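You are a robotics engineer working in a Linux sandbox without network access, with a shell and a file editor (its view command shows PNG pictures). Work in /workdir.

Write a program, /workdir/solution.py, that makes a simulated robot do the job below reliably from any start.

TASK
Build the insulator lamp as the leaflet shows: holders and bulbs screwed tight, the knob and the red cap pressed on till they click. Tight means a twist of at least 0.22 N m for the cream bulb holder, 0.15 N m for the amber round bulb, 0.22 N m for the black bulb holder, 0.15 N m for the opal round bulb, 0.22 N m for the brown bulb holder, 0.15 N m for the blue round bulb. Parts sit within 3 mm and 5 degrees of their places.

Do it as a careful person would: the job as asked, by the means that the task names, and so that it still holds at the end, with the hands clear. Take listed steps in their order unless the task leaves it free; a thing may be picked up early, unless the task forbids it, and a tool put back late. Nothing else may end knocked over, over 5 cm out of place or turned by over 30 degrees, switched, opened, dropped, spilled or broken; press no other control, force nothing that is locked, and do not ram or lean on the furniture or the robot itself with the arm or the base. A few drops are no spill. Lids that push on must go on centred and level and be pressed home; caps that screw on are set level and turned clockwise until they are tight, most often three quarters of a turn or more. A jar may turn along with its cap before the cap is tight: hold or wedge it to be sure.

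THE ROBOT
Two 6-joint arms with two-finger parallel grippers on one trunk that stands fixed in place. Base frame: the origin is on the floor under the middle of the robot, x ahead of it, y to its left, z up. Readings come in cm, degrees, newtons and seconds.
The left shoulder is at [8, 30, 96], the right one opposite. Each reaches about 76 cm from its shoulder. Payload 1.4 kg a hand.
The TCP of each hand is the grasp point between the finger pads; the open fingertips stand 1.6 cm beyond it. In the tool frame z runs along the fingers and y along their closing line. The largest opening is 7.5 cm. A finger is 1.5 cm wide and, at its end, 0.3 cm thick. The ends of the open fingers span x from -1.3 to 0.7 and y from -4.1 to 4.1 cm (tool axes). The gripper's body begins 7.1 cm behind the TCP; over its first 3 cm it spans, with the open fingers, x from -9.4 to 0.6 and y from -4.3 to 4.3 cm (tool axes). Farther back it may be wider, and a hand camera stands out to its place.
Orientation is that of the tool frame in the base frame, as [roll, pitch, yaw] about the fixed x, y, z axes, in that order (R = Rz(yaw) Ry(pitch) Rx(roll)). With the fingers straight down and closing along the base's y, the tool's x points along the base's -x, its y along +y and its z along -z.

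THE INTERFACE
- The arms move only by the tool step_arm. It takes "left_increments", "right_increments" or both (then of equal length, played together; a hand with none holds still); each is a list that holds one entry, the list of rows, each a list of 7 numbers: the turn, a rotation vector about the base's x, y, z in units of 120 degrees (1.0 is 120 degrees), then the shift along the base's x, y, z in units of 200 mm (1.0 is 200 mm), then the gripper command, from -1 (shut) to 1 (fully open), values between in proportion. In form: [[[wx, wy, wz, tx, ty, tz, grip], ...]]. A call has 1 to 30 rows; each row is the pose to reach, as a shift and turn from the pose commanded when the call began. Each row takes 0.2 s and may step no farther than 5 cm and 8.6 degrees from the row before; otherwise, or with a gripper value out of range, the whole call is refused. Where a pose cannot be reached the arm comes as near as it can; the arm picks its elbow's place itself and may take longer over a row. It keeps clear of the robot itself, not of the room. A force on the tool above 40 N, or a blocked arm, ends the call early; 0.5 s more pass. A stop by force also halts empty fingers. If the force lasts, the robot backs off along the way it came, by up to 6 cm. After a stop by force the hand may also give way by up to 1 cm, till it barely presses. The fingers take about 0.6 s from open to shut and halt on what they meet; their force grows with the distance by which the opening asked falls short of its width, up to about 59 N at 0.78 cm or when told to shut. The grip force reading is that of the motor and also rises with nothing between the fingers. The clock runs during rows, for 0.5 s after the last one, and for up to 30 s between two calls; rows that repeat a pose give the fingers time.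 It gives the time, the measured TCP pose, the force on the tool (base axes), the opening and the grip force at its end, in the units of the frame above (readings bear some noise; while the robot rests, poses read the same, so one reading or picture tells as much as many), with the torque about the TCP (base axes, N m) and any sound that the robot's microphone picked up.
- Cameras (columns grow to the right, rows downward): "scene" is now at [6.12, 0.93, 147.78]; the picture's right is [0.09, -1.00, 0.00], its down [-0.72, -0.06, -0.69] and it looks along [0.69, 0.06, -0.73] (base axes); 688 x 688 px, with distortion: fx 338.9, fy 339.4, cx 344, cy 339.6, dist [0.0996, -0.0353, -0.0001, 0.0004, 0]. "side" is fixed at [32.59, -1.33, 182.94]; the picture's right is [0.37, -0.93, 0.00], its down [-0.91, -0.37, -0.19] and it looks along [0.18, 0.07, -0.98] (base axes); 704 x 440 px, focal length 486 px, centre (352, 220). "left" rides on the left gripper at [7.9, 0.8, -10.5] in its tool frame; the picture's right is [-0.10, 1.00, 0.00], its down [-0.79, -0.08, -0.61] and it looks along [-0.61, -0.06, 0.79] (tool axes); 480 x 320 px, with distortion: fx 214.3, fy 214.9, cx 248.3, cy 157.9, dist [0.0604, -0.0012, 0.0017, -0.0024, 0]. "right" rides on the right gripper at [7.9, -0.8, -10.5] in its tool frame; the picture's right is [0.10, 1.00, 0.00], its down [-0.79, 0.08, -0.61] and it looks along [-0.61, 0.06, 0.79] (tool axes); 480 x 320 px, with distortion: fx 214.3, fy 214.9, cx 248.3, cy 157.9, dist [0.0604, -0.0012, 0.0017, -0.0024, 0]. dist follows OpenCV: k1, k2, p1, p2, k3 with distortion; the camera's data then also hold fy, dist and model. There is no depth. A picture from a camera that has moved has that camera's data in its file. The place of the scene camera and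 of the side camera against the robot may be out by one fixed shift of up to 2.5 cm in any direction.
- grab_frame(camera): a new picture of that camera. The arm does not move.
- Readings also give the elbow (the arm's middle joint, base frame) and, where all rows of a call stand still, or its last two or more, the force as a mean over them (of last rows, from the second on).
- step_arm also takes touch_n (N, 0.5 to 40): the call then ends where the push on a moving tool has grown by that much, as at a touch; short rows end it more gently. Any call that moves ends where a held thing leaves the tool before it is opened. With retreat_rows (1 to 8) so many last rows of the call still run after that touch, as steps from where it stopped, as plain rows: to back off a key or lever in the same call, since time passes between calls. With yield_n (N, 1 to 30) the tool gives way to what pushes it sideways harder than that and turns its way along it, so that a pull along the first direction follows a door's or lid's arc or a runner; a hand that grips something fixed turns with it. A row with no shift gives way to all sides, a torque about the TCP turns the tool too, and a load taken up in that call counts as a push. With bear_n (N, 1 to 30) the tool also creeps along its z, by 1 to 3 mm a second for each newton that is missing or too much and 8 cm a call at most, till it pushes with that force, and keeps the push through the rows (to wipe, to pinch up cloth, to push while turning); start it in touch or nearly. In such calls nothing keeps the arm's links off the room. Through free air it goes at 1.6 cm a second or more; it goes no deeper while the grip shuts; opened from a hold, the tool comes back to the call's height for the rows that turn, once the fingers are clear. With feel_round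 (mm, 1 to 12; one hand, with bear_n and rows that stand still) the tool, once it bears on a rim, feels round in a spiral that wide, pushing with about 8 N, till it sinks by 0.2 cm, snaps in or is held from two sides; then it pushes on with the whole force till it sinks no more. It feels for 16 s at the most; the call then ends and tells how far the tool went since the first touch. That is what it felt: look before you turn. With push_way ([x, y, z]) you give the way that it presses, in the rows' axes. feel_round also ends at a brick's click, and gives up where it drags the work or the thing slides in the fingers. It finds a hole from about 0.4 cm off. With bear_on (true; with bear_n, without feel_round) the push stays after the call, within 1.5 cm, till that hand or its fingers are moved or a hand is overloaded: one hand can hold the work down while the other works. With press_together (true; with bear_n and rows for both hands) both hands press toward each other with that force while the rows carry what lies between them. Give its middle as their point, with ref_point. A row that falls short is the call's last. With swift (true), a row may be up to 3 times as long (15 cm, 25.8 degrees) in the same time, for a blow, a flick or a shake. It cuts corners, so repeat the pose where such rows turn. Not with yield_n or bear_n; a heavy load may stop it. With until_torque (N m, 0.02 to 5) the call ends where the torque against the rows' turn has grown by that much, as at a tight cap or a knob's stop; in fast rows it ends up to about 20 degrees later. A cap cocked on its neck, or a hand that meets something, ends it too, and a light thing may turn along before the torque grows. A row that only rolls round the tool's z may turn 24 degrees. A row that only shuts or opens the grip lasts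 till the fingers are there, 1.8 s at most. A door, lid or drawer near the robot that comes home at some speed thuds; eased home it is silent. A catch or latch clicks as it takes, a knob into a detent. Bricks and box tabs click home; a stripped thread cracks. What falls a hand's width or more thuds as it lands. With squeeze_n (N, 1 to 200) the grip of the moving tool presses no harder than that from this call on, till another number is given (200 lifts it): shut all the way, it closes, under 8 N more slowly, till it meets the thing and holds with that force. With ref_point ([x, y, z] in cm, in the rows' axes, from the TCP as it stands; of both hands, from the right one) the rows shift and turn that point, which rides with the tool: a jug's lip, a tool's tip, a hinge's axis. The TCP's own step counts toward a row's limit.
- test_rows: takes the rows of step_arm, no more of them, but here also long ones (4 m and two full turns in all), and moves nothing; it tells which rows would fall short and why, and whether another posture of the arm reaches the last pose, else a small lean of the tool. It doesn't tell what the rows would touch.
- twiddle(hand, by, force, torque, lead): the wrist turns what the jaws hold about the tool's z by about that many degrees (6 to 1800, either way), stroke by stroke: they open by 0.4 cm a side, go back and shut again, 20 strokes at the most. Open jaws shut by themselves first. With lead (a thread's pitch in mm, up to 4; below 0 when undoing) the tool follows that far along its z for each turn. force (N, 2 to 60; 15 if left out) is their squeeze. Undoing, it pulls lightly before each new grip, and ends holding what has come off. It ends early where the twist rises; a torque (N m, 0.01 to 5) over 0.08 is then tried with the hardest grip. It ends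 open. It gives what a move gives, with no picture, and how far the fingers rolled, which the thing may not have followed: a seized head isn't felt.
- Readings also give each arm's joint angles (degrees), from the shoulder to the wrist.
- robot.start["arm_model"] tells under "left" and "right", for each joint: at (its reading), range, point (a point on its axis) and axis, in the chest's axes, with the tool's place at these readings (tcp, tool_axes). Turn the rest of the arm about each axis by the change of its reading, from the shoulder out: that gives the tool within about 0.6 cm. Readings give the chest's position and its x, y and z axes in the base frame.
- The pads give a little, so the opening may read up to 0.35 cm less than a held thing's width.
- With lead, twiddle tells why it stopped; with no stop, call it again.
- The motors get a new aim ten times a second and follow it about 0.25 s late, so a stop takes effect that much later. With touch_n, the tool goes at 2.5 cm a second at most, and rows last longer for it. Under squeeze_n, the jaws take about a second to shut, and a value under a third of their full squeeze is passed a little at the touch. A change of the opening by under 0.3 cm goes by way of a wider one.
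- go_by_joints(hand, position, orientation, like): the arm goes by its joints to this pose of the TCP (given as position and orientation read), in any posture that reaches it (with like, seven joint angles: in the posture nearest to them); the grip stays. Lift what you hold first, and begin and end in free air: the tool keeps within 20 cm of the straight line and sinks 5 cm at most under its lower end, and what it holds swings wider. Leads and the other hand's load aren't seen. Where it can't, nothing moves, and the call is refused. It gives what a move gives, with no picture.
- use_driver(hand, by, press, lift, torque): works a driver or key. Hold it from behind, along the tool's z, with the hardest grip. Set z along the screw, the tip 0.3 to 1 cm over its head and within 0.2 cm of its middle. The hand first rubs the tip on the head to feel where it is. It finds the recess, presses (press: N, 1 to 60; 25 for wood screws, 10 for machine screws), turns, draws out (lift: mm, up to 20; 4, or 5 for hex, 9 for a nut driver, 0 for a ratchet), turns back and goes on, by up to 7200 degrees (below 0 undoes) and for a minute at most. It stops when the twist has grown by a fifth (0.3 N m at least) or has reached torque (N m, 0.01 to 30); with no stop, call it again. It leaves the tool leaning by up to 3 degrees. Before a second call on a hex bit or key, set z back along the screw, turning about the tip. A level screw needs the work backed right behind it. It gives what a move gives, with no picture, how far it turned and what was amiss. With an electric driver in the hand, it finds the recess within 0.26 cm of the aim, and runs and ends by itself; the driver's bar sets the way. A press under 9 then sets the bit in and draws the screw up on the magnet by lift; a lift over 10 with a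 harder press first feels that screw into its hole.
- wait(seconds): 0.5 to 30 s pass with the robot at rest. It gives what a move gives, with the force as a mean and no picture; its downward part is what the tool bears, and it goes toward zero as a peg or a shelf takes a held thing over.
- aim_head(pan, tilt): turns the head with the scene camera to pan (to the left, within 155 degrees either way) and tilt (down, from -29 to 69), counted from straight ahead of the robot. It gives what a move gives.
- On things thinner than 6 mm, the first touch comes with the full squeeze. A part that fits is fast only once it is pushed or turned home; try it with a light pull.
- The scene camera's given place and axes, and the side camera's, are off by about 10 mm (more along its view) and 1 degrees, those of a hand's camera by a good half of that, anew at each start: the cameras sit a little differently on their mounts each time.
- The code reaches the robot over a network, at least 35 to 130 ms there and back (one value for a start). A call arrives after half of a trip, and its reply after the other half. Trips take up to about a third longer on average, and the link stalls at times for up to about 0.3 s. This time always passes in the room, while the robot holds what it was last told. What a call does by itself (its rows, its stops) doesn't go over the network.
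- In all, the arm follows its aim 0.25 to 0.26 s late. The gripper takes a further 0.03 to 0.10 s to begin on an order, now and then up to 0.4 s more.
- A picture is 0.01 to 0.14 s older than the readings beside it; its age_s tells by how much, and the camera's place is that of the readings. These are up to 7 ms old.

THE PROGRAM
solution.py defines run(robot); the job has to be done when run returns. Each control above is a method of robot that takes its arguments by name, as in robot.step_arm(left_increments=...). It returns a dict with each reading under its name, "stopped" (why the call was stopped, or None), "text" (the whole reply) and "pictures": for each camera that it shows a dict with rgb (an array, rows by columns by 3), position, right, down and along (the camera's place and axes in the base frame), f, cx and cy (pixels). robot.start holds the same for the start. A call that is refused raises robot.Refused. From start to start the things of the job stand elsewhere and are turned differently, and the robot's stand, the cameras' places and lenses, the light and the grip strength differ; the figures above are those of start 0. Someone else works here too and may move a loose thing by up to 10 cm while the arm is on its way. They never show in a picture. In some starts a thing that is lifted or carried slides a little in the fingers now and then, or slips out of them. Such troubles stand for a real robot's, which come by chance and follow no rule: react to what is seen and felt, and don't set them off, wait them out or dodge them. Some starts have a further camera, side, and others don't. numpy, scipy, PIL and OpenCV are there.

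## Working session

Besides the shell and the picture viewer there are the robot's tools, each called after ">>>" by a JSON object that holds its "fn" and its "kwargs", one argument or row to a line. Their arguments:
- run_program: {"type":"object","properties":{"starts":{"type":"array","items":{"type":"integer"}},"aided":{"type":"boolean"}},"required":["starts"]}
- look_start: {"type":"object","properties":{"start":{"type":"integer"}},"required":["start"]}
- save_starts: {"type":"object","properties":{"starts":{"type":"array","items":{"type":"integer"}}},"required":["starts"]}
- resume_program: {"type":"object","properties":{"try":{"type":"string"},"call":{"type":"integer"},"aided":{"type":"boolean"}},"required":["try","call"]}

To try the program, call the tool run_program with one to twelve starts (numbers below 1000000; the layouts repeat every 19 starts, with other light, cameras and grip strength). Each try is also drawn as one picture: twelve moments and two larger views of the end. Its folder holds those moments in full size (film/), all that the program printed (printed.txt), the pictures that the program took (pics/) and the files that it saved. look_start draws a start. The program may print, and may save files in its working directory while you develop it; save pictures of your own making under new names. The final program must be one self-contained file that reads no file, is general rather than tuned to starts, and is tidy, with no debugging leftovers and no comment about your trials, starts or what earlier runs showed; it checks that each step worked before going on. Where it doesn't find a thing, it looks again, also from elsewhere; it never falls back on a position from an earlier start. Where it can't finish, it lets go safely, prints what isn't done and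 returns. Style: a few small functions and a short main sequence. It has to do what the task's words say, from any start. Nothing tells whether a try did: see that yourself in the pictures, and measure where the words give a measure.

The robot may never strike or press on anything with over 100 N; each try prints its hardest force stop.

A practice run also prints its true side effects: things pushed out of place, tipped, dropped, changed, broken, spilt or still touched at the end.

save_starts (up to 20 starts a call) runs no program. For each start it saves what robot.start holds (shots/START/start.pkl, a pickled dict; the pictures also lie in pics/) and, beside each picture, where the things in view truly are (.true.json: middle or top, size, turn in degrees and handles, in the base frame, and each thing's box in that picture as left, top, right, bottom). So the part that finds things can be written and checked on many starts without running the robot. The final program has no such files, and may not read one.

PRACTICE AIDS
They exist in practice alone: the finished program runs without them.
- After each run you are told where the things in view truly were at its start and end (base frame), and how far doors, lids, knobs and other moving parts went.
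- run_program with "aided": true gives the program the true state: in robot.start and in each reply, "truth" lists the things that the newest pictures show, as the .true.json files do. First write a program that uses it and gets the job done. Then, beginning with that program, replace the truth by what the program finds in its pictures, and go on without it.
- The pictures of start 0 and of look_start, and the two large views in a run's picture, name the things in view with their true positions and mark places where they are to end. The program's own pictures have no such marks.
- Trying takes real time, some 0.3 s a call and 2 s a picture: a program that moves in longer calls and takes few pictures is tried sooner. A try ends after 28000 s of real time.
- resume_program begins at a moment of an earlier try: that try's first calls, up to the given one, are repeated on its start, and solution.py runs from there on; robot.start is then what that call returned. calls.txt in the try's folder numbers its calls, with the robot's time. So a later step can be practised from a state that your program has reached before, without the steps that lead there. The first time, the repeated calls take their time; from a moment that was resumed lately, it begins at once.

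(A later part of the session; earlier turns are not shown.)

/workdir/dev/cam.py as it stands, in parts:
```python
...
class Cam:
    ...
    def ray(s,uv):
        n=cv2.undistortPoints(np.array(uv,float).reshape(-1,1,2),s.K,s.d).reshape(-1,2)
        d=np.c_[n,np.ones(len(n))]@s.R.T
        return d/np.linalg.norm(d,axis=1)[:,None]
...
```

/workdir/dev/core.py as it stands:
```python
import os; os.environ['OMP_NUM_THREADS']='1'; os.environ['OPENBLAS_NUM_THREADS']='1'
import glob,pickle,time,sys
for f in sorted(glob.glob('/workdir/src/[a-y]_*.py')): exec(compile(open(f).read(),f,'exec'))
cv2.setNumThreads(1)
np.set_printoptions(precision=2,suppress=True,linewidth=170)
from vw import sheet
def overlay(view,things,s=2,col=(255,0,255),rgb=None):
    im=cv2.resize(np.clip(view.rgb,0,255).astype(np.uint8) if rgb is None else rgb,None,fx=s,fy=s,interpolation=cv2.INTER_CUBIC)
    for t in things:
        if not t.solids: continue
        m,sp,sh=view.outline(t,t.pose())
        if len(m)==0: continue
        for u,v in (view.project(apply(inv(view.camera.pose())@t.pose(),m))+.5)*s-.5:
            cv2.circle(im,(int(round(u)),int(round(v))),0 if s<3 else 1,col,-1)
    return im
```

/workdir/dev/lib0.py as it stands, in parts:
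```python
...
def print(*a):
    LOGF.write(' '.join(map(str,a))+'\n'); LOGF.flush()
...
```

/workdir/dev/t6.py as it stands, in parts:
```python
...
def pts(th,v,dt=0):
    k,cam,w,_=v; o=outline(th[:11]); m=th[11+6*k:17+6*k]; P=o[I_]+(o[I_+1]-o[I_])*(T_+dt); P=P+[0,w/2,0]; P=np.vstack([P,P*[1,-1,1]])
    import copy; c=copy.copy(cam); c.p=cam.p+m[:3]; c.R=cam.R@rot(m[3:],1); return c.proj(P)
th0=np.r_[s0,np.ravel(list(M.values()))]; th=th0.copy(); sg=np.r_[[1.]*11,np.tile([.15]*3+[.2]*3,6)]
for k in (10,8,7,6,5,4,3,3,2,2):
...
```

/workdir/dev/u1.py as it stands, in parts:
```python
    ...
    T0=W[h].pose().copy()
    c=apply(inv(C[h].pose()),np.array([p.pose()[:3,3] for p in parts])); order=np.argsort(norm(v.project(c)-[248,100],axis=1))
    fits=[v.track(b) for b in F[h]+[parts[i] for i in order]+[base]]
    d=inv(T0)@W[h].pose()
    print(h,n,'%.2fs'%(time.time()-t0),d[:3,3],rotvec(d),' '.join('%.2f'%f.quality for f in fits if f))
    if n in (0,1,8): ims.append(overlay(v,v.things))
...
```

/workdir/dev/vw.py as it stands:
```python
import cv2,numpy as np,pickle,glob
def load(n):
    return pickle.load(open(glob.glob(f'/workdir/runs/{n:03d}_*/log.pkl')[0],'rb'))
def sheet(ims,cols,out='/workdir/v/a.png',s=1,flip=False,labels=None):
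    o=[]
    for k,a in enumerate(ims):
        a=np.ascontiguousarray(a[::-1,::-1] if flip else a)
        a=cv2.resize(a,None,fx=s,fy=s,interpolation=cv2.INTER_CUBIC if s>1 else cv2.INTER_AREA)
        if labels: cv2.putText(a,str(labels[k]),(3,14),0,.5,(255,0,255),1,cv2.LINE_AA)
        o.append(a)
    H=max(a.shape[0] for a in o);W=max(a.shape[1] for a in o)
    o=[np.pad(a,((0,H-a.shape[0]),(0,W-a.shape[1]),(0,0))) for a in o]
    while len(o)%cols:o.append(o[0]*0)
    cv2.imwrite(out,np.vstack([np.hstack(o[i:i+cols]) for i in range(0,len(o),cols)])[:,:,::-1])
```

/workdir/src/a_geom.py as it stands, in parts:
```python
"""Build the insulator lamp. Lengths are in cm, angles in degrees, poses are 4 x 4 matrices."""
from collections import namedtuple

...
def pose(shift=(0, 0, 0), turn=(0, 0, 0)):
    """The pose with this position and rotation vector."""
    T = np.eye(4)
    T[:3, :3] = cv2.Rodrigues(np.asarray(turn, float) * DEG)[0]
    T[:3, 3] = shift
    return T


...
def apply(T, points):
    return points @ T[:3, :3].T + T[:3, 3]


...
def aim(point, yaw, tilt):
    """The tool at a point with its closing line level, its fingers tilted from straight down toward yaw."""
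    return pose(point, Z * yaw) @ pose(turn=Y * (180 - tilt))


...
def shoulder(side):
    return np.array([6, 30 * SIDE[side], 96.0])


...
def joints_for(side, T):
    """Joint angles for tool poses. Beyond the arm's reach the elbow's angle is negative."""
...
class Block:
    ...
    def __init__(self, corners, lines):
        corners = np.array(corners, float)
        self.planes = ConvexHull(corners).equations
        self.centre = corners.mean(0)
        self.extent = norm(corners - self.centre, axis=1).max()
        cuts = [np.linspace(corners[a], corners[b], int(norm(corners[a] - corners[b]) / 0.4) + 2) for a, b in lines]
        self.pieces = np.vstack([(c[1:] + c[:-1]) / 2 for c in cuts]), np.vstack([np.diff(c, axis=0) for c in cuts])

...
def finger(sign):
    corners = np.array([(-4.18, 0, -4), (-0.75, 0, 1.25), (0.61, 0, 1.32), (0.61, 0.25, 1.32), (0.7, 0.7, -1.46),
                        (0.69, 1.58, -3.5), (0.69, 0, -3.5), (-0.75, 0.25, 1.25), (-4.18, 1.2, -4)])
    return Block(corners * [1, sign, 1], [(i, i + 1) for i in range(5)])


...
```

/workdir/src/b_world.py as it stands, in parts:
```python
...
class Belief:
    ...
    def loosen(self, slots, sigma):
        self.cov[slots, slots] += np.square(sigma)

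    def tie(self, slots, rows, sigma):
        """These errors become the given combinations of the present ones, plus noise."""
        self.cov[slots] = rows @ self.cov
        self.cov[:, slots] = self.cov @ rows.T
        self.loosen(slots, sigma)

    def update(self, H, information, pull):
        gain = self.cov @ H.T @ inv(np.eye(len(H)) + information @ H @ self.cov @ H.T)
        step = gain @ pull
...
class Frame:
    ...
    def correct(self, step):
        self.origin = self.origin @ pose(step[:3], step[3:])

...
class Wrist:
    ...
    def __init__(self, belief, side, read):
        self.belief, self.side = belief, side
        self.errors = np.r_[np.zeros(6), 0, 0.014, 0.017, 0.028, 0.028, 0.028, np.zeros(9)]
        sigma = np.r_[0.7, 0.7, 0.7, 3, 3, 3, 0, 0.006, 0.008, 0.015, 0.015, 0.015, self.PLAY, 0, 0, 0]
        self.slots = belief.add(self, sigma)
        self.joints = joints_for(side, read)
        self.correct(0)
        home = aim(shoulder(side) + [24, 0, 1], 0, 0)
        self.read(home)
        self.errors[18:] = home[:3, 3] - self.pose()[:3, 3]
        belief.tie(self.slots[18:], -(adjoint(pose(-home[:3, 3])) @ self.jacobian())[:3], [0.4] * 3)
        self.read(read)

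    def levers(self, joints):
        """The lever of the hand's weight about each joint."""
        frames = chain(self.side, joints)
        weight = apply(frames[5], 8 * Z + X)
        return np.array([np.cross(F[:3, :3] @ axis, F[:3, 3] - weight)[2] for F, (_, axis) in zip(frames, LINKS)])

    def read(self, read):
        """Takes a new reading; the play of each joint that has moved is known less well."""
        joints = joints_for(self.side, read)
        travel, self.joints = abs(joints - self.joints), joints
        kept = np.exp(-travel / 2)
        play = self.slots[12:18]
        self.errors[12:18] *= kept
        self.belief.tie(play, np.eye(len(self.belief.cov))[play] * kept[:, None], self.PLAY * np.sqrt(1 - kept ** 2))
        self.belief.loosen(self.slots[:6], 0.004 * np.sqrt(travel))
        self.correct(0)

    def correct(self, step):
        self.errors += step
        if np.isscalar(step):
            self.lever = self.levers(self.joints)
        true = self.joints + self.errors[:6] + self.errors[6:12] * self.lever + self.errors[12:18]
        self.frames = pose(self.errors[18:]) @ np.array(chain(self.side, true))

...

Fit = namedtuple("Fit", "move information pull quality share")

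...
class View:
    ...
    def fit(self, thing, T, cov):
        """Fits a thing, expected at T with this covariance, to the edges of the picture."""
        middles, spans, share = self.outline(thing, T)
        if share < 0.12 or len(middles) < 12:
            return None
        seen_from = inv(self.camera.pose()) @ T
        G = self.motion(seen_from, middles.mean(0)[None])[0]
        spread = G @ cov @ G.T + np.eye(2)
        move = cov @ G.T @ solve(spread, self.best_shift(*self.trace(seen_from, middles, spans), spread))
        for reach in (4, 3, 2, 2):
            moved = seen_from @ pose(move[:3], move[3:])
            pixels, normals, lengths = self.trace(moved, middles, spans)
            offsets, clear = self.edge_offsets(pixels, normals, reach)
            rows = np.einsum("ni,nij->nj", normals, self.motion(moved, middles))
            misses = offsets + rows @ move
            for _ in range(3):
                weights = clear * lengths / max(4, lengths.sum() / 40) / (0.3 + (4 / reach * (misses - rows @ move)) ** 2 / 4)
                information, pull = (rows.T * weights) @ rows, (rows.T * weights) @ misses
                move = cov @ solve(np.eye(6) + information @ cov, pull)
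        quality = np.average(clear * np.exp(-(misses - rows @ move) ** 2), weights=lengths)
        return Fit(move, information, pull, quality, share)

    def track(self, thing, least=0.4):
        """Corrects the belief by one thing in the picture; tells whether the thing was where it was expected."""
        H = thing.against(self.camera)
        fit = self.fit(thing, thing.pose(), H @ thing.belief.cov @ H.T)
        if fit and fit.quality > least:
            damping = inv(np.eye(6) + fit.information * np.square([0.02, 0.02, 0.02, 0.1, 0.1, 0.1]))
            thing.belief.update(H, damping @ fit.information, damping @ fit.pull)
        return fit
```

View /workdir/v/a.png

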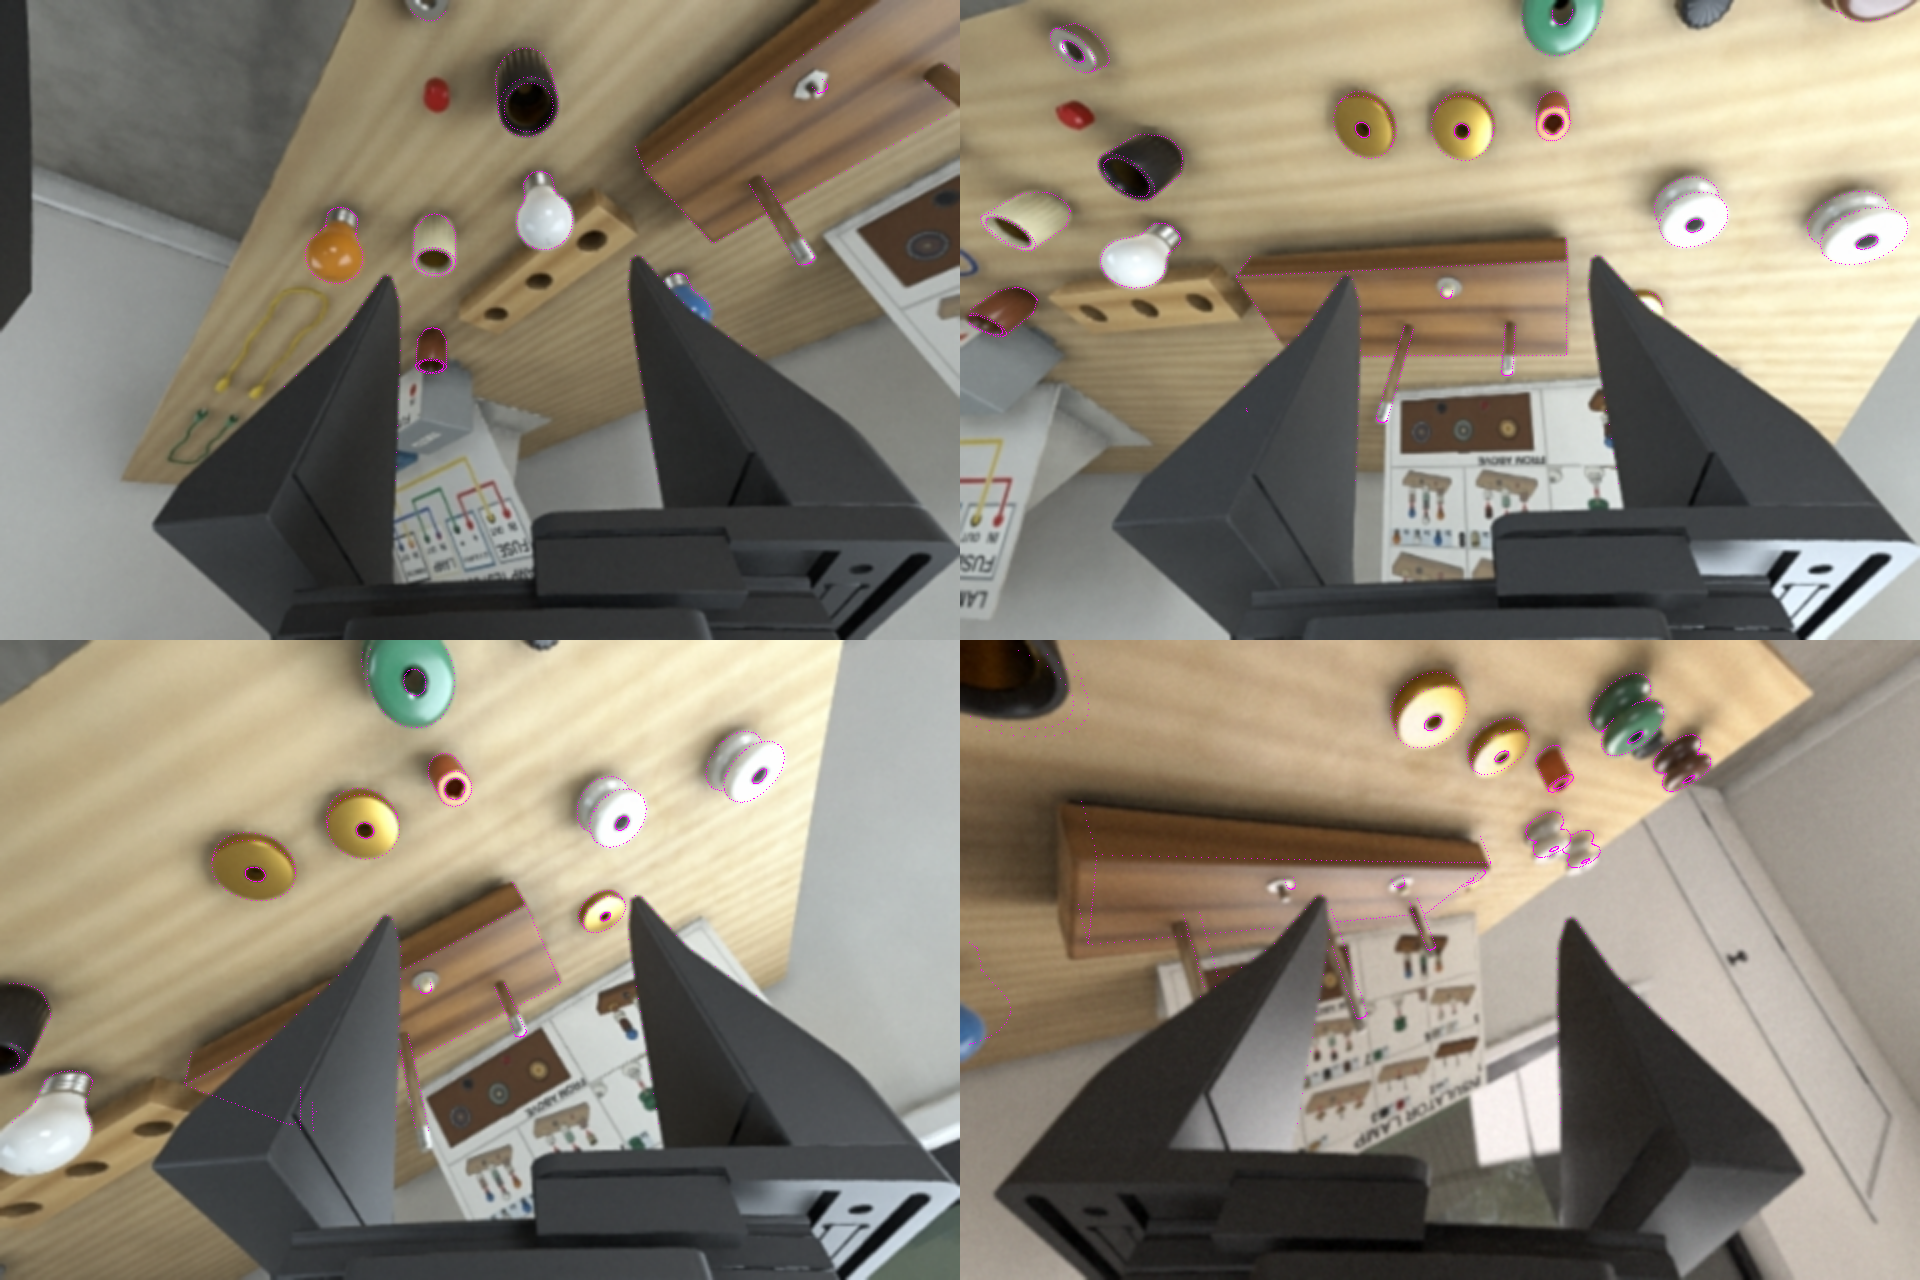

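```bash
cd /workdir
cd dev && cat > u2.py <<'EOF'
from core import *
from cam import Cam
D,th=pickle.load(open('C2left.pkl','rb')); d=D[0]
M=pose([7.88-.35,.84-.33,-10.54+.37]); M[:3,:3]=d['mR']
c=d['cam']; c.p=M[:3,3]; c.R=M[:3,:3]
for uv in [(77,261),(133,257),(148,237),(140,313),(479,261),(436,203),(377,226),(270,258),(460,253)]:
    r=c.ray([uv])[0]
    print(uv,'x=.7:',c.p+r*(.7-c.p[0])/r[0],' |y|=3.75:',c.p+r*(np.sign(r[1])*3.75-c.p[1])/r[1],' z=-7.1',c.p+r*(-7.1-c.p[2])/r[2])
EOF
python u2.py; python - <<'EOF'
import json,glob
for s in range(19):
    th={}
    for f in glob.glob(f'/workdir/shots/{s}/pics/*.true.json'):
        for t in json.load(open(f))['things']: th[(t['name'],tuple(t['centre']))]=t
    b=[t for t in th.values() if 'base' in t['name']][0]
    print(s,len(th),b['centre'][:2],b['yaw'],' '.join(f"{t['name'].split()[0][:3]}{t['name'].split()[-1][:3]}({t['centre'][0]:.0f},{t['centre'][1]:.0f})" for t in sorted(th.values(),key=lambda t:t['name'].split()[::-1]) if t is not b))
EOF
```

```text
(77, 261) x=.7: [ 0.7  -5.98 -6.26]  |y|=3.75: [ 3.04 -3.75 -7.6 ]  z=-7.1 [ 2.17 -4.58 -7.1 ]
(133, 257) x=.7: [ 0.7  -4.08 -6.29]  |y|=3.75: [ 1.19 -3.75 -6.57]  z=-7.1 [ 2.13 -3.12 -7.1 ]
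(148, 237) x=.7: [ 0.7  -3.85 -5.58]  |y|=3.75: [ 0.86 -3.75 -5.68]  z=-7.1 [ 2.97 -2.4  -7.1 ]
(140, 313) x=.7: [ 0.7  -3.15 -7.89]  |y|=3.75: [-0.43 -3.75 -7.51]  z=-7.1 [-1.67 -4.42 -7.1 ]
(479, 261) x=.7: [ 0.7   6.39 -6.85]  |y|=3.75: [ 3.76  3.75 -8.34]  z=-7.1 [ 1.22  5.94 -7.1 ]
(436, 203) x=.7: [ 0.7   6.65 -4.81]  |y|=3.75: [ 3.93  3.75 -7.34]  z=-7.1 [ 3.62  4.03 -7.1 ]
(377, 226) x=.7: [ 0.7   4.27 -5.66]  |y|=3.75: [ 1.65  3.75 -6.29]  z=-7.1 [ 2.88  3.07 -7.1 ]
(270, 258) x=.7: [ 0.7   0.55 -6.63]  |y|=3.75: [-599.37    3.75  304.81]  z=-7.1 [ 1.61  0.54 -7.1 ]
(460, 253) x=.7: [ 0.7   6.09 -6.62]  |y|=3.75: [ 3.56  3.75 -8.11]  z=-7.1 [ 1.62  5.33 -7.1 ]
0 16 [63.0, 10.0] -90.0 ambbul(56,-28) blubul(75,-10) opabul(51,1) stecol(59,32) bracup(51,31) bracup(70,44) bracup(52,8) blahol(43,5) brohol(51,-18) crehol(43,-25) broins(67,35) greins(45,18) whiins(50,38) whiins(59,41) copsle(43,-1)
1 16 [48.3, -1.6] 91.0 ambbul(31,-14) blubul(36,-37) opabul(53,-27) stecol(35,-8) bracup(30,38) bracup(52,27) bracup(24,4) blahol(32,-1) brohol(28,-41) crehol(24,-29) broins(40,36) greins(27,21) whiins(22,40) whiins(43,22) copsle(30,-31)
2 16 [56.2, 10.8] -94.0 ambbul(34,-25) blubul(67,-12) opabul(46,-12) stecol(31,-6) bracup(61,33) bracup(41,20) bracup(39,13) blahol(38,-6) brohol(51,-37) crehol(41,-21) broins(37,43) greins(35,27) whiins(53,46) whiins(50,36) copsle(41,26)
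3 16 [48.0, 10.0] -90.0 ambbul(32,-25) blubul(33,-3) opabul(59,-33) stecol(59,11) bracup(37,41) bracup(58,40) bracup(37,31) blahol(40,-22) brohol(31,-34) crehol(31,6) broins(45,50) greins(32,14) whiins(47,33) whiins(57,30) copsle(38,12)
4 16 [47.7, 11.5] -97.0 ambbul(56,-28) blubul(28,0) opabul(30,-8) stecol(34,26) bracup(49,49) bracup(34,36) bracup(30,10) blahol(35,-32) brohol(62,-5) crehol(35,-14) broins(62,32) greins(46,34) whiins(29,46) whiins(36,43) copsle(40,35)
5 16 [57.0, 1.1] -91.0 ambbul(38,-39) blubul(46,-31) opabul(68,-21) stecol(42,11) bracup(50,24) bracup(42,-1) bracup(38,20) blahol(47,-16) brohol(76,-16) crehol(76,-28) broins(48,33) greins(59,23) whiins(72,25) whiins(71,34) copsle(41,-19)
6 16 [67.6, 10.9] -105.0 ambbul(44,-9) blubul(49,6) opabul(53,-22) stecol(43,32) bracup(52,14) bracup(66,34) bracup(57,48) blahol(42,4) brohol(45,-23) crehol(46,-33) broins(43,23) greins(56,38) whiins(49,39) whiins(75,46) copsle(44,12)
7 16 [51.2, -5.5] -95.0 ambbul(47,-35) blubul(64,-48) opabul(67,-24) stecol(39,8) bracup(32,23) bracup(32,6) bracup(36,-13) blahol(43,-46) brohol(38,-29) crehol(36,-37) broins(44,20) greins(38,-1) whiins(61,18) whiins(48,30) copsle(62,1)
8 16 [58.0, 15.0] -90.0 ambbul(68,-7) blubul(38,-25) opabul(63,-30) stecol(36,19) bracup(46,48) bracup(43,13) bracup(69,37) blahol(41,-13) brohol(45,6) crehol(49,-14) broins(44,30) greins(69,17) whiins(54,38) whiins(66,49) copsle(48,-1)
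9 16 [43.0, 0.0] -90.0 ambbul(62,-32) blubul(29,-28) opabul(44,-46) stecol(55,-10) bracup(26,29) bracup(26,40) bracup(38,33) blahol(31,-20) brohol(24,-20) crehol(30,-8) broins(31,10) greins(31,19) whiins(21,-2) whiins(45,21) copsle(22,-12)
10 16 [40.9, 18.0] -87.0 ambbul(64,-11) blubul(54,-4) opabul(38,-23) stecol(31,38) bracup(22,27) bracup(25,17) bracup(25,52) blahol(33,-4) brohol(26,-22) crehol(24,-15) broins(52,49) greins(54,16) whiins(46,42) whiins(42,51) copsle(31,7)
11 16 [53.0, 10.0] -90.0 ambbul(65,-16) blubul(42,-15) opabul(71,-26) stecol(52,47) bracup(64,40) bracup(49,34) bracup(30,3) blahol(38,-22) brohol(60,-38) crehol(35,-29) broins(42,18) greins(65,27) whiins(42,30) whiins(67,48) copsle(62,17)
12 16 [53.4, 4.8] -91.0 ambbul(46,-20) blubul(67,-13) opabul(33,-35) stecol(64,2) bracup(41,19) bracup(50,40) bracup(54,27) blahol(39,-27) brohol(41,-1) crehol(34,-16) broins(45,31) greins(35,43) whiins(62,42) whiins(60,34) copsle(34,2)
13 16 [58.0, 5.0] -90.0 ambbul(47,-32) blubul(48,-23) opabul(74,-17) stecol(43,4) bracup(58,25) bracup(54,43) bracup(38,35) blahol(73,-1) brohol(39,-36) crehol(44,-12) broins(43,28) greins(43,18) whiins(51,29) whiins(58,32) copsle(40,-6)
14 16 [55.1, -5.8] -91.0 ambbul(43,-44) blubul(53,-53) opabul(36,-47) stecol(37,-6) bracup(65,28) bracup(37,12) bracup(44,-28) blahol(70,-35) brohol(39,-15) crehol(61,-51) broins(35,35) greins(38,4) whiins(55,24) whiins(61,16) copsle(44,20)
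15 16 [56.7, 0.4] -80.0 ambbul(44,-40) blubul(32,-1) opabul(70,-24) stecol(34,-9) bracup(34,20) bracup(35,39) bracup(44,24) blahol(38,-26) brohol(41,-18) crehol(42,-11) broins(51,26) greins(38,10) whiins(60,27) whiins(47,40) copsle(42,-6)
16 16 [52.8, -1.0] -87.0 ambbul(66,-48) blubul(42,-43) opabul(33,-18) stecol(35,25) bracup(46,28) bracup(33,34) bracup(54,30) blahol(35,-35) brohol(41,-19) crehol(45,-29) broins(38,11) greins(68,33) whiins(44,21) whiins(61,22) copsle(40,-2)
17 16 [51.3, 12.7] -88.0 ambbul(30,-26) blubul(58,-12) opabul(51,-27) stecol(31,-16) bracup(38,29) bracup(29,33) bracup(32,21) blahol(45,-39) brohol(24,-5) crehol(38,-24) broins(38,43) greins(40,15) whiins(47,33) whiins(52,45) copsle(33,10)
18 16 [51.1, 8.4] 90.0 ambbul(58,-21) blubul(33,-30) opabul(59,-40) stecol(30,18) bracup(30,24) bracup(56,29) bracup(57,38) blahol(34,-23) brohol(29,-14) crehol(38,-1) broins(39,27) greins(40,19) whiins(33,40) whiins(47,40) copsle(26,-9)
```

```bash
cd /workdir/src && python - <<'EOF'
s=open('a_geom.py').read()
s=s.replace('''(0.69, 1.58, -3.5), (0.69, 0, -3.5), (-0.75, 0.25, 1.25), (-4.18, 1.2, -4)])''','''(0.69, 1.58, -3.5), (0.7, 2.6, -6.4), (0.7, 0, -7), (-0.75, 0.25, 1.25),
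                        (-6, 0, -7), (-5, 1.5, -7)])''')
s=s.replace('''        self.planes = ConvexHull(corners).equations
''','''        self.planes = np.unique(ConvexHull(corners).equations.round(4), axis=0)
''')
open('a_geom.py','w').write(s)
s=open('b_world.py').read()
s=s.replace('''        self.cov[slots, slots] += np.square(sigma)
''','''        self.cov[slots, slots] += np.square(sigma)

    def save(self):
        return self.cov.copy(), [copy.copy(frame) for frame in self.frames]

    def restore(self, saved):
        self.cov = saved[0].copy()
        for frame, old in zip(self.frames, saved[1]):
            vars(frame).update(vars(old))
''')
s=s.replace('''        self.errors += step
        if np.isscalar(step):
            self.lever = self.levers(self.joints)
''','''        self.errors = self.errors + step
''')
s=s.replace('''        self.joints = joints_for(side, read)
        self.correct(0)
        home = aim(shoulder(side) + [24, 0, 1], 0, 0)
        self.read(home)
        self.errors[18:] = home[:3, 3] - self.pose()[:3, 3]
''','''        home = aim(shoulder(side) + [24, 0, 1], 0, 0)
        self.joints = joints_for(side, home)
        self.read(home)
        self.correct(np.r_[np.zeros(18), home[:3, 3] - self.pose()[:3, 3]])
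''')
s=s.replace('''        travel, self.joints = abs(joints - self.joints), joints
''','''        travel = abs(joints - self.joints)
        self.joints, self.lever = joints, self.levers(joints)
''')
s=s.replace('''        self.errors[12:18] *= kept
''','')
s=s.replace('''        self.belief.loosen(self.slots[:6], 0.004 * np.sqrt(travel))
        self.correct(0)
''','''        self.belief.loosen(self.slots[:6], 0.004 * np.sqrt(travel))
        self.correct(np.r_[np.zeros(12), self.errors[12:18] * (kept - 1), np.zeros(3)])
''')
s=s.replace('''Fit(move, information, pull, quality, share)''','''Fit(move, information, pull, quality, share, lengths.sum())''').replace('quality share")','quality share length")')
s=s.replace('''    def track(self, thing, least=0.4):''','''    def track(self, thing, least=0.45):''')
s+='''
    def track_all(self, things):
        """Tracks many things, and keeps the corrections only if most of the things agree on them."""
        belief = self.camera.belief
        back = inv(self.camera.pose())
        things = sorted(things, key=lambda thing: norm(apply(back @ thing.pose(), thing.solids[0].centre) - 20 * Z))
        saved, best = belief.save(), (0.4, belief.save(), {})
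        for attempt in range(4):
            fits = {thing: self.track(thing) for thing in things}
            things = [thing for thing in things if fits[thing]]
            agreement = np.mean([fits[thing].quality for thing in things]) if things else 1
            if agreement > best[0] + 0.02:
                best = agreement, belief.save(), fits
            if agreement > 0.62 or attempt + 1 >= len(things):
                break
            belief.restore(saved)
            things = things[1:] + things[:1]
        belief.restore(best[1])
        return best[2]
'''
open('b_world.py','w').write(s)
s=open('a_geom.py').read().replace('from collections import namedtuple','import copy\nfrom collections import namedtuple'); open('a_geom.py','w').write(s)
EOF
cd ../dev && python - <<'EOF'
s=open('u1.py').read()
a=s.index("    c=apply(inv(C[h]"); b=s.index("    d=inv(T0)")
s=s[:a]+"    fits=[v.track(b) for b in F[h]]+list(v.track_all(parts+[base]).values())\n"+s[b:]
s=s.replace("    print(h,n,","    if n<4 or n>15: print(h,n,")
open('u1.py','w').write(s)
EOF
for s in 2 17 12; do python u1.py $s; done
```

```text
15
[ -0.1   -0.79  -0.61   7.88   1.    -0.08  -0.06   0.84  -0.    -0.61   0.79 -10.54]
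[  0.1   -0.79  -0.61   7.93   1.     0.08   0.06  -0.77   0.    -0.61   0.79 -10.5 ]
left 0 0.17s [-0.25 -0.91 -0.35] [ 0.29 -2.8   1.46] 0.97 0.95 0.64 0.84 0.65 0.75 0.86 0.84 0.80
left 1 0.23s [ 0.02  0.02 -0.17] [0.22 0.08 0.3 ] 0.91 0.96 0.80 0.75 0.83 0.88 0.72 0.83 0.70 0.68 0.75 0.85 0.66 0.80
left 2 0.15s [0.   0.1  0.04] [-0.25 -0.   -0.07] 0.97 0.93 0.59 0.83 0.80 0.63 0.70 0.90 0.79 0.83
left 3 0.15s [-0.05  0.09 -0.03] [-0.12 -0.16  0.01] 0.94 0.95 0.62 0.77 0.83 0.65 0.84 0.61 0.85
left 16 0.14s [-0.02  0.05 -0.01] [-0.14 -0.02 -0.18] 0.96 0.97 0.57 0.77 0.73 0.64 0.72 0.84 0.77 0.76
left 17 0.12s [-0.03  0.08 -0.03] [-0.21 -0.03 -0.12] 0.97 0.94 0.83 0.64 0.82 0.76 0.83 0.65 0.79
[ 0.48 -0.07 -0.67 -2.16  0.12  2.33  0.    0.02  0.01  0.02  0.03  0.03  0.01 -0.01 -0.04 -0.08 -0.14 -0.13 -1.21 -0.19  0.38] [-0.42  0.06  0.42] [-0.26 -0.45  0.29]
right 0 0.16s [-0.14 -0.36 -0.13] [-0.36 -0.16  0.57] 0.97 0.78 0.72 0.56 0.70 0.66 0.68 0.75 0.67 0.27 0.77 0.61
right 1 0.15s [ 0.08 -0.01 -0.19] [-0.25  0.11  0.37] 0.87 0.96 0.83 0.78 0.54 0.56 0.82 0.57 0.78 0.71 0.54
right 2 0.16s [ 0.12  0.17 -0.2 ] [-0.18 -0.52  0.1 ] 0.93 0.89 0.65 0.71 0.52 0.79 0.67 0.77 0.61 0.55 0.68 0.61 0.61
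right 3 0.16s [-0.02  0.03 -0.08] [0.17 0.29 0.32] 0.91 0.95 0.44 0.65 0.72 0.52 0.76 0.61 0.70 0.57 0.79 0.57
right 16 0.16s [ 0.04 -0.13 -0.09] [0.2  0.01 0.28] 0.94 0.81 0.85 0.59 0.67 0.65 0.81 0.68 0.85 0.80 0.69
right 17 0.15s [ 0.04 -0.    0.05] [ 0.05  0.12 -0.2 ] 0.72 0.95 0.76 0.82 0.49 0.68 0.87 0.72 0.62 0.62
[-0.14 -0.64 -0.37  0.75 -0.18  1.17  0.    0.02  0.02  0.03  0.03  0.03  0.04  0.07  0.01 -0.04  0.13 -0.15  0.34 -0.36 -0.12] [0.17 0.04 0.46] [-0.29  0.2   0.33]
[[ 0.12 -0.19 -0.05 -0.07 -0.07 -0.15 -0.03 -0.08 -0.06  0.04  0.02 -0.07  0.06  0.11  0.3   0.05]
 [ 0.27  0.34  0.04  0.41 -0.12  0.12 -0.04  0.06  0.27 -0.18 -0.47 -0.15 -0.16 -0.2  -0.09  0.08]] [ 0.    0.   -4.29] -94.0
15
[ -0.1   -0.79  -0.61   7.96   1.    -0.08  -0.06   0.77   0.    -0.61   0.79 -10.54]
[  0.1   -0.79  -0.61   7.89   1.     0.08   0.06  -0.8    0.    -0.61   0.79 -10.49]
left 0 0.20s [-0.22 -0.25 -0.13] [-0.96 -1.1   0.93] 0.94 0.94 0.73 0.63 0.64 0.36 0.60 0.70 0.90 0.62 0.69 0.96
left 1 0.16s [ 0.01  0.09 -0.38] [-0.   -0.46  0.53] 0.96 0.95 0.65 0.43 0.81 0.71 0.69 0.73 0.83
left 2 0.17s [0.04 0.18 0.18] [-0.02 -0.05  0.1 ] 0.95 0.90 0.69 0.44 0.74 0.73 0.75 0.66 0.79 0.81
left 3 0.10s [-0.12 -0.04 -0.22] [-0.03 -0.09  0.2 ] 0.94 0.92 0.89 0.12 0.79 0.58 0.82 0.74 0.86
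left 16 0.22s [0.04 0.08 0.  ] [-0.18  0.04 -0.12] 0.94 0.89 0.87 0.73 0.56 0.73 0.82 0.94 0.52
left 17 0.13s [ 0.01 -0.07 -0.01] [0.23 0.04 0.1 ] 0.90 0.95 0.48 0.67 0.77 0.80 0.54
[ 0.29 -0.07 -0.04 -1.58 -0.39  1.5   0.    0.01  0.02  0.02  0.02  0.03 -0.02 -0.   -0.   -0.06  0.18  0.08 -0.62 -0.16  0.56] [ 0.02 -0.29 -0.  ] [0.23 0.05 0.18]
right 0 0.16s [ 0.03  0.34 -0.18] [-0.54 -1.32  1.88] 0.90 0.95 0.80 0.80 0.50 0.88 0.71 0.86 0.76 0.69
right 1 0.31s [-0.22 -0.04  0.14] [-0.35  0.21 -0.11] 0.93 0.95 0.57 0.81 0.49 0.65 0.39
right 2 0.21s [ 0.15 -0.06  0.02] [0.23 0.18 0.06] 0.90 0.93 0.62 0.68 0.81 0.74 0.75 0.75 0.83 0.37 0.78 0.72 0.70
right 3 0.17s [0.19 0.05 0.07] [ 0.11  0.43 -0.08] 0.83 0.96 0.78 0.63 0.90 0.75 0.70 0.36 0.82 0.87 0.81
right 16 0.18s [ 0.08 -0.04 -0.05] [0.12 0.14 0.13] 0.92 0.94 0.83 0.72 0.73 0.80 0.73 0.31 0.87 0.81 0.77 0.78
right 17 0.15s [0.05 0.01 0.03] [ 0.06  0.18 -0.11] 0.92 0.92 0.61 0.83 0.90 0.80 0.35 0.85 0.90
[ 0.33 -0.1  -0.76  0.44  1.5   2.25  0.    0.01  0.01  0.02  0.02  0.03  0.04  0.04  0.03  0.06  0.1  -0.04  0.02 -0.12 -0.03] [ 0.82 -0.35  0.26] [0.2  0.81 0.43]
[[-0.05 -0.11 -0.29  0.   -0.01 -0.08 -0.18 -0.05  0.02  0.09 -0.08  0.16  0.15 -0.08  0.24  0.12]
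 [ 0.25  0.59  0.27  0.37 -0.21  0.1   0.11  0.    0.61 -0.27 -0.36 -0.27 -0.27 -0.15 -0.02 -0.78]] [0.   0.   1.13] -88.0
15
[ -0.1   -0.79  -0.61   7.91   1.    -0.08  -0.06   0.83  -0.    -0.61   0.79 -10.56]
[  0.1   -0.79  -0.61   7.94   1.     0.08   0.06  -0.79   0.    -0.61   0.79 -10.51]
left 0 0.19s [-0.26 -1.93 -0.56] [ 1.65 -5.47 -0.68] 0.96 0.88 0.45 0.86 0.68 0.85 0.65 0.74 0.66 0.83
left 1 0.22s [-0.08 -0.22 -0.16] [ 0.29 -0.2   0.18] 0.95 0.93 0.82 0.62 0.64 0.79 0.69 0.72 0.70 0.74 0.73 0.64 0.66 0.61 0.79
left 2 0.16s [-0.22  0.25 -0.15] [-0.26 -0.46 -0.15] 0.84 0.73 0.70 0.99 0.76 0.76 0.76 0.72 0.74
left 3 0.13s [0.07 0.02 0.08] [-0.2   0.11  0.25] 0.96 0.96 0.72 0.81 0.65 0.83 0.87 0.76
left 16 0.18s [0.26 0.05 0.05] [-0.04  0.46  0.15] 0.96 0.92 0.76 0.73 0.63 0.65 0.80 0.71 0.95 0.87
left 17 0.16s [-0.03 -0.08 -0.05] [ 0.08 -0.09  0.2 ] 0.84 0.95 0.77 0.64 0.79 0.61 0.71 0.83 0.76 0.70
[ 0.37 -0.36 -1.08 -5.01  1.15  0.1   0.    0.03  0.01  0.02  0.03  0.03 -0.07 -0.05 -0.03 -0.    0.03  0.08 -2.58  0.15  0.29] [-0.17 -0.48  0.66] [-0.01 -0.17  0.82]
right 0 0.19s [ 0.33 -0.27 -0.36] [2.11 1.97 3.93] 0.95 0.96 0.80 0.84 0.61 0.46 0.79 0.89 0.83 0.63 0.78 0.75
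right 1 0.16s [0.13 0.02 0.18] [0.02 0.11 0.11] 0.88 0.96 0.75 0.79 0.71 0.73 0.46 0.72 0.53
right 2 0.21s [0.51 0.07 0.3 ] [-0.14  0.18 -0.34] 0.90 0.94 0.87 0.86 0.82 0.65 0.82 0.70 0.85 0.76 0.66 0.65
right 3 0.18s [0.15 0.   0.01] [-0.25  0.11 -0.04] 0.93 0.93 0.64 0.79 0.78 0.72 0.90 0.53 0.74 0.85 0.81
right 16 0.18s [-0.01  0.07  0.02] [-0.13  0.05 -0.37] 0.89 0.91 0.83 0.77 0.82 0.68 0.79 0.69 0.56 0.81 0.80 0.54
right 17 0.15s [ 0.16  0.07 -0.01] [-0.05  0.21 -0.16] 0.91 0.91 0.70 0.87 0.81 0.60 0.74 0.77 0.82
[ 0.49 -0.37 -0.5   2.81  2.73  4.21  0.    0.01  0.01  0.02  0.02  0.03  0.14  0.02 -0.    0.05 -0.17  0.03  0.83 -0.05 -0.43] [-0.13  0.43  0.9 ] [-0.9  -0.04  0.45]
[[-0.06  0.02  0.04  0.25  0.04 -0.09  0.13 -0.13  0.21 -0.13 -0.03 -0.09 -0.1  -0.09  0.17  0.02]
 [ 0.1   0.21  0.35  0.35 -0.07  0.42  0.09 -0.09  0.2  -0.21 -0.19 -0.18 -0.4  -0.09 -0.17  0.02]] [ 0.    0.   -1.26] -91.0
```

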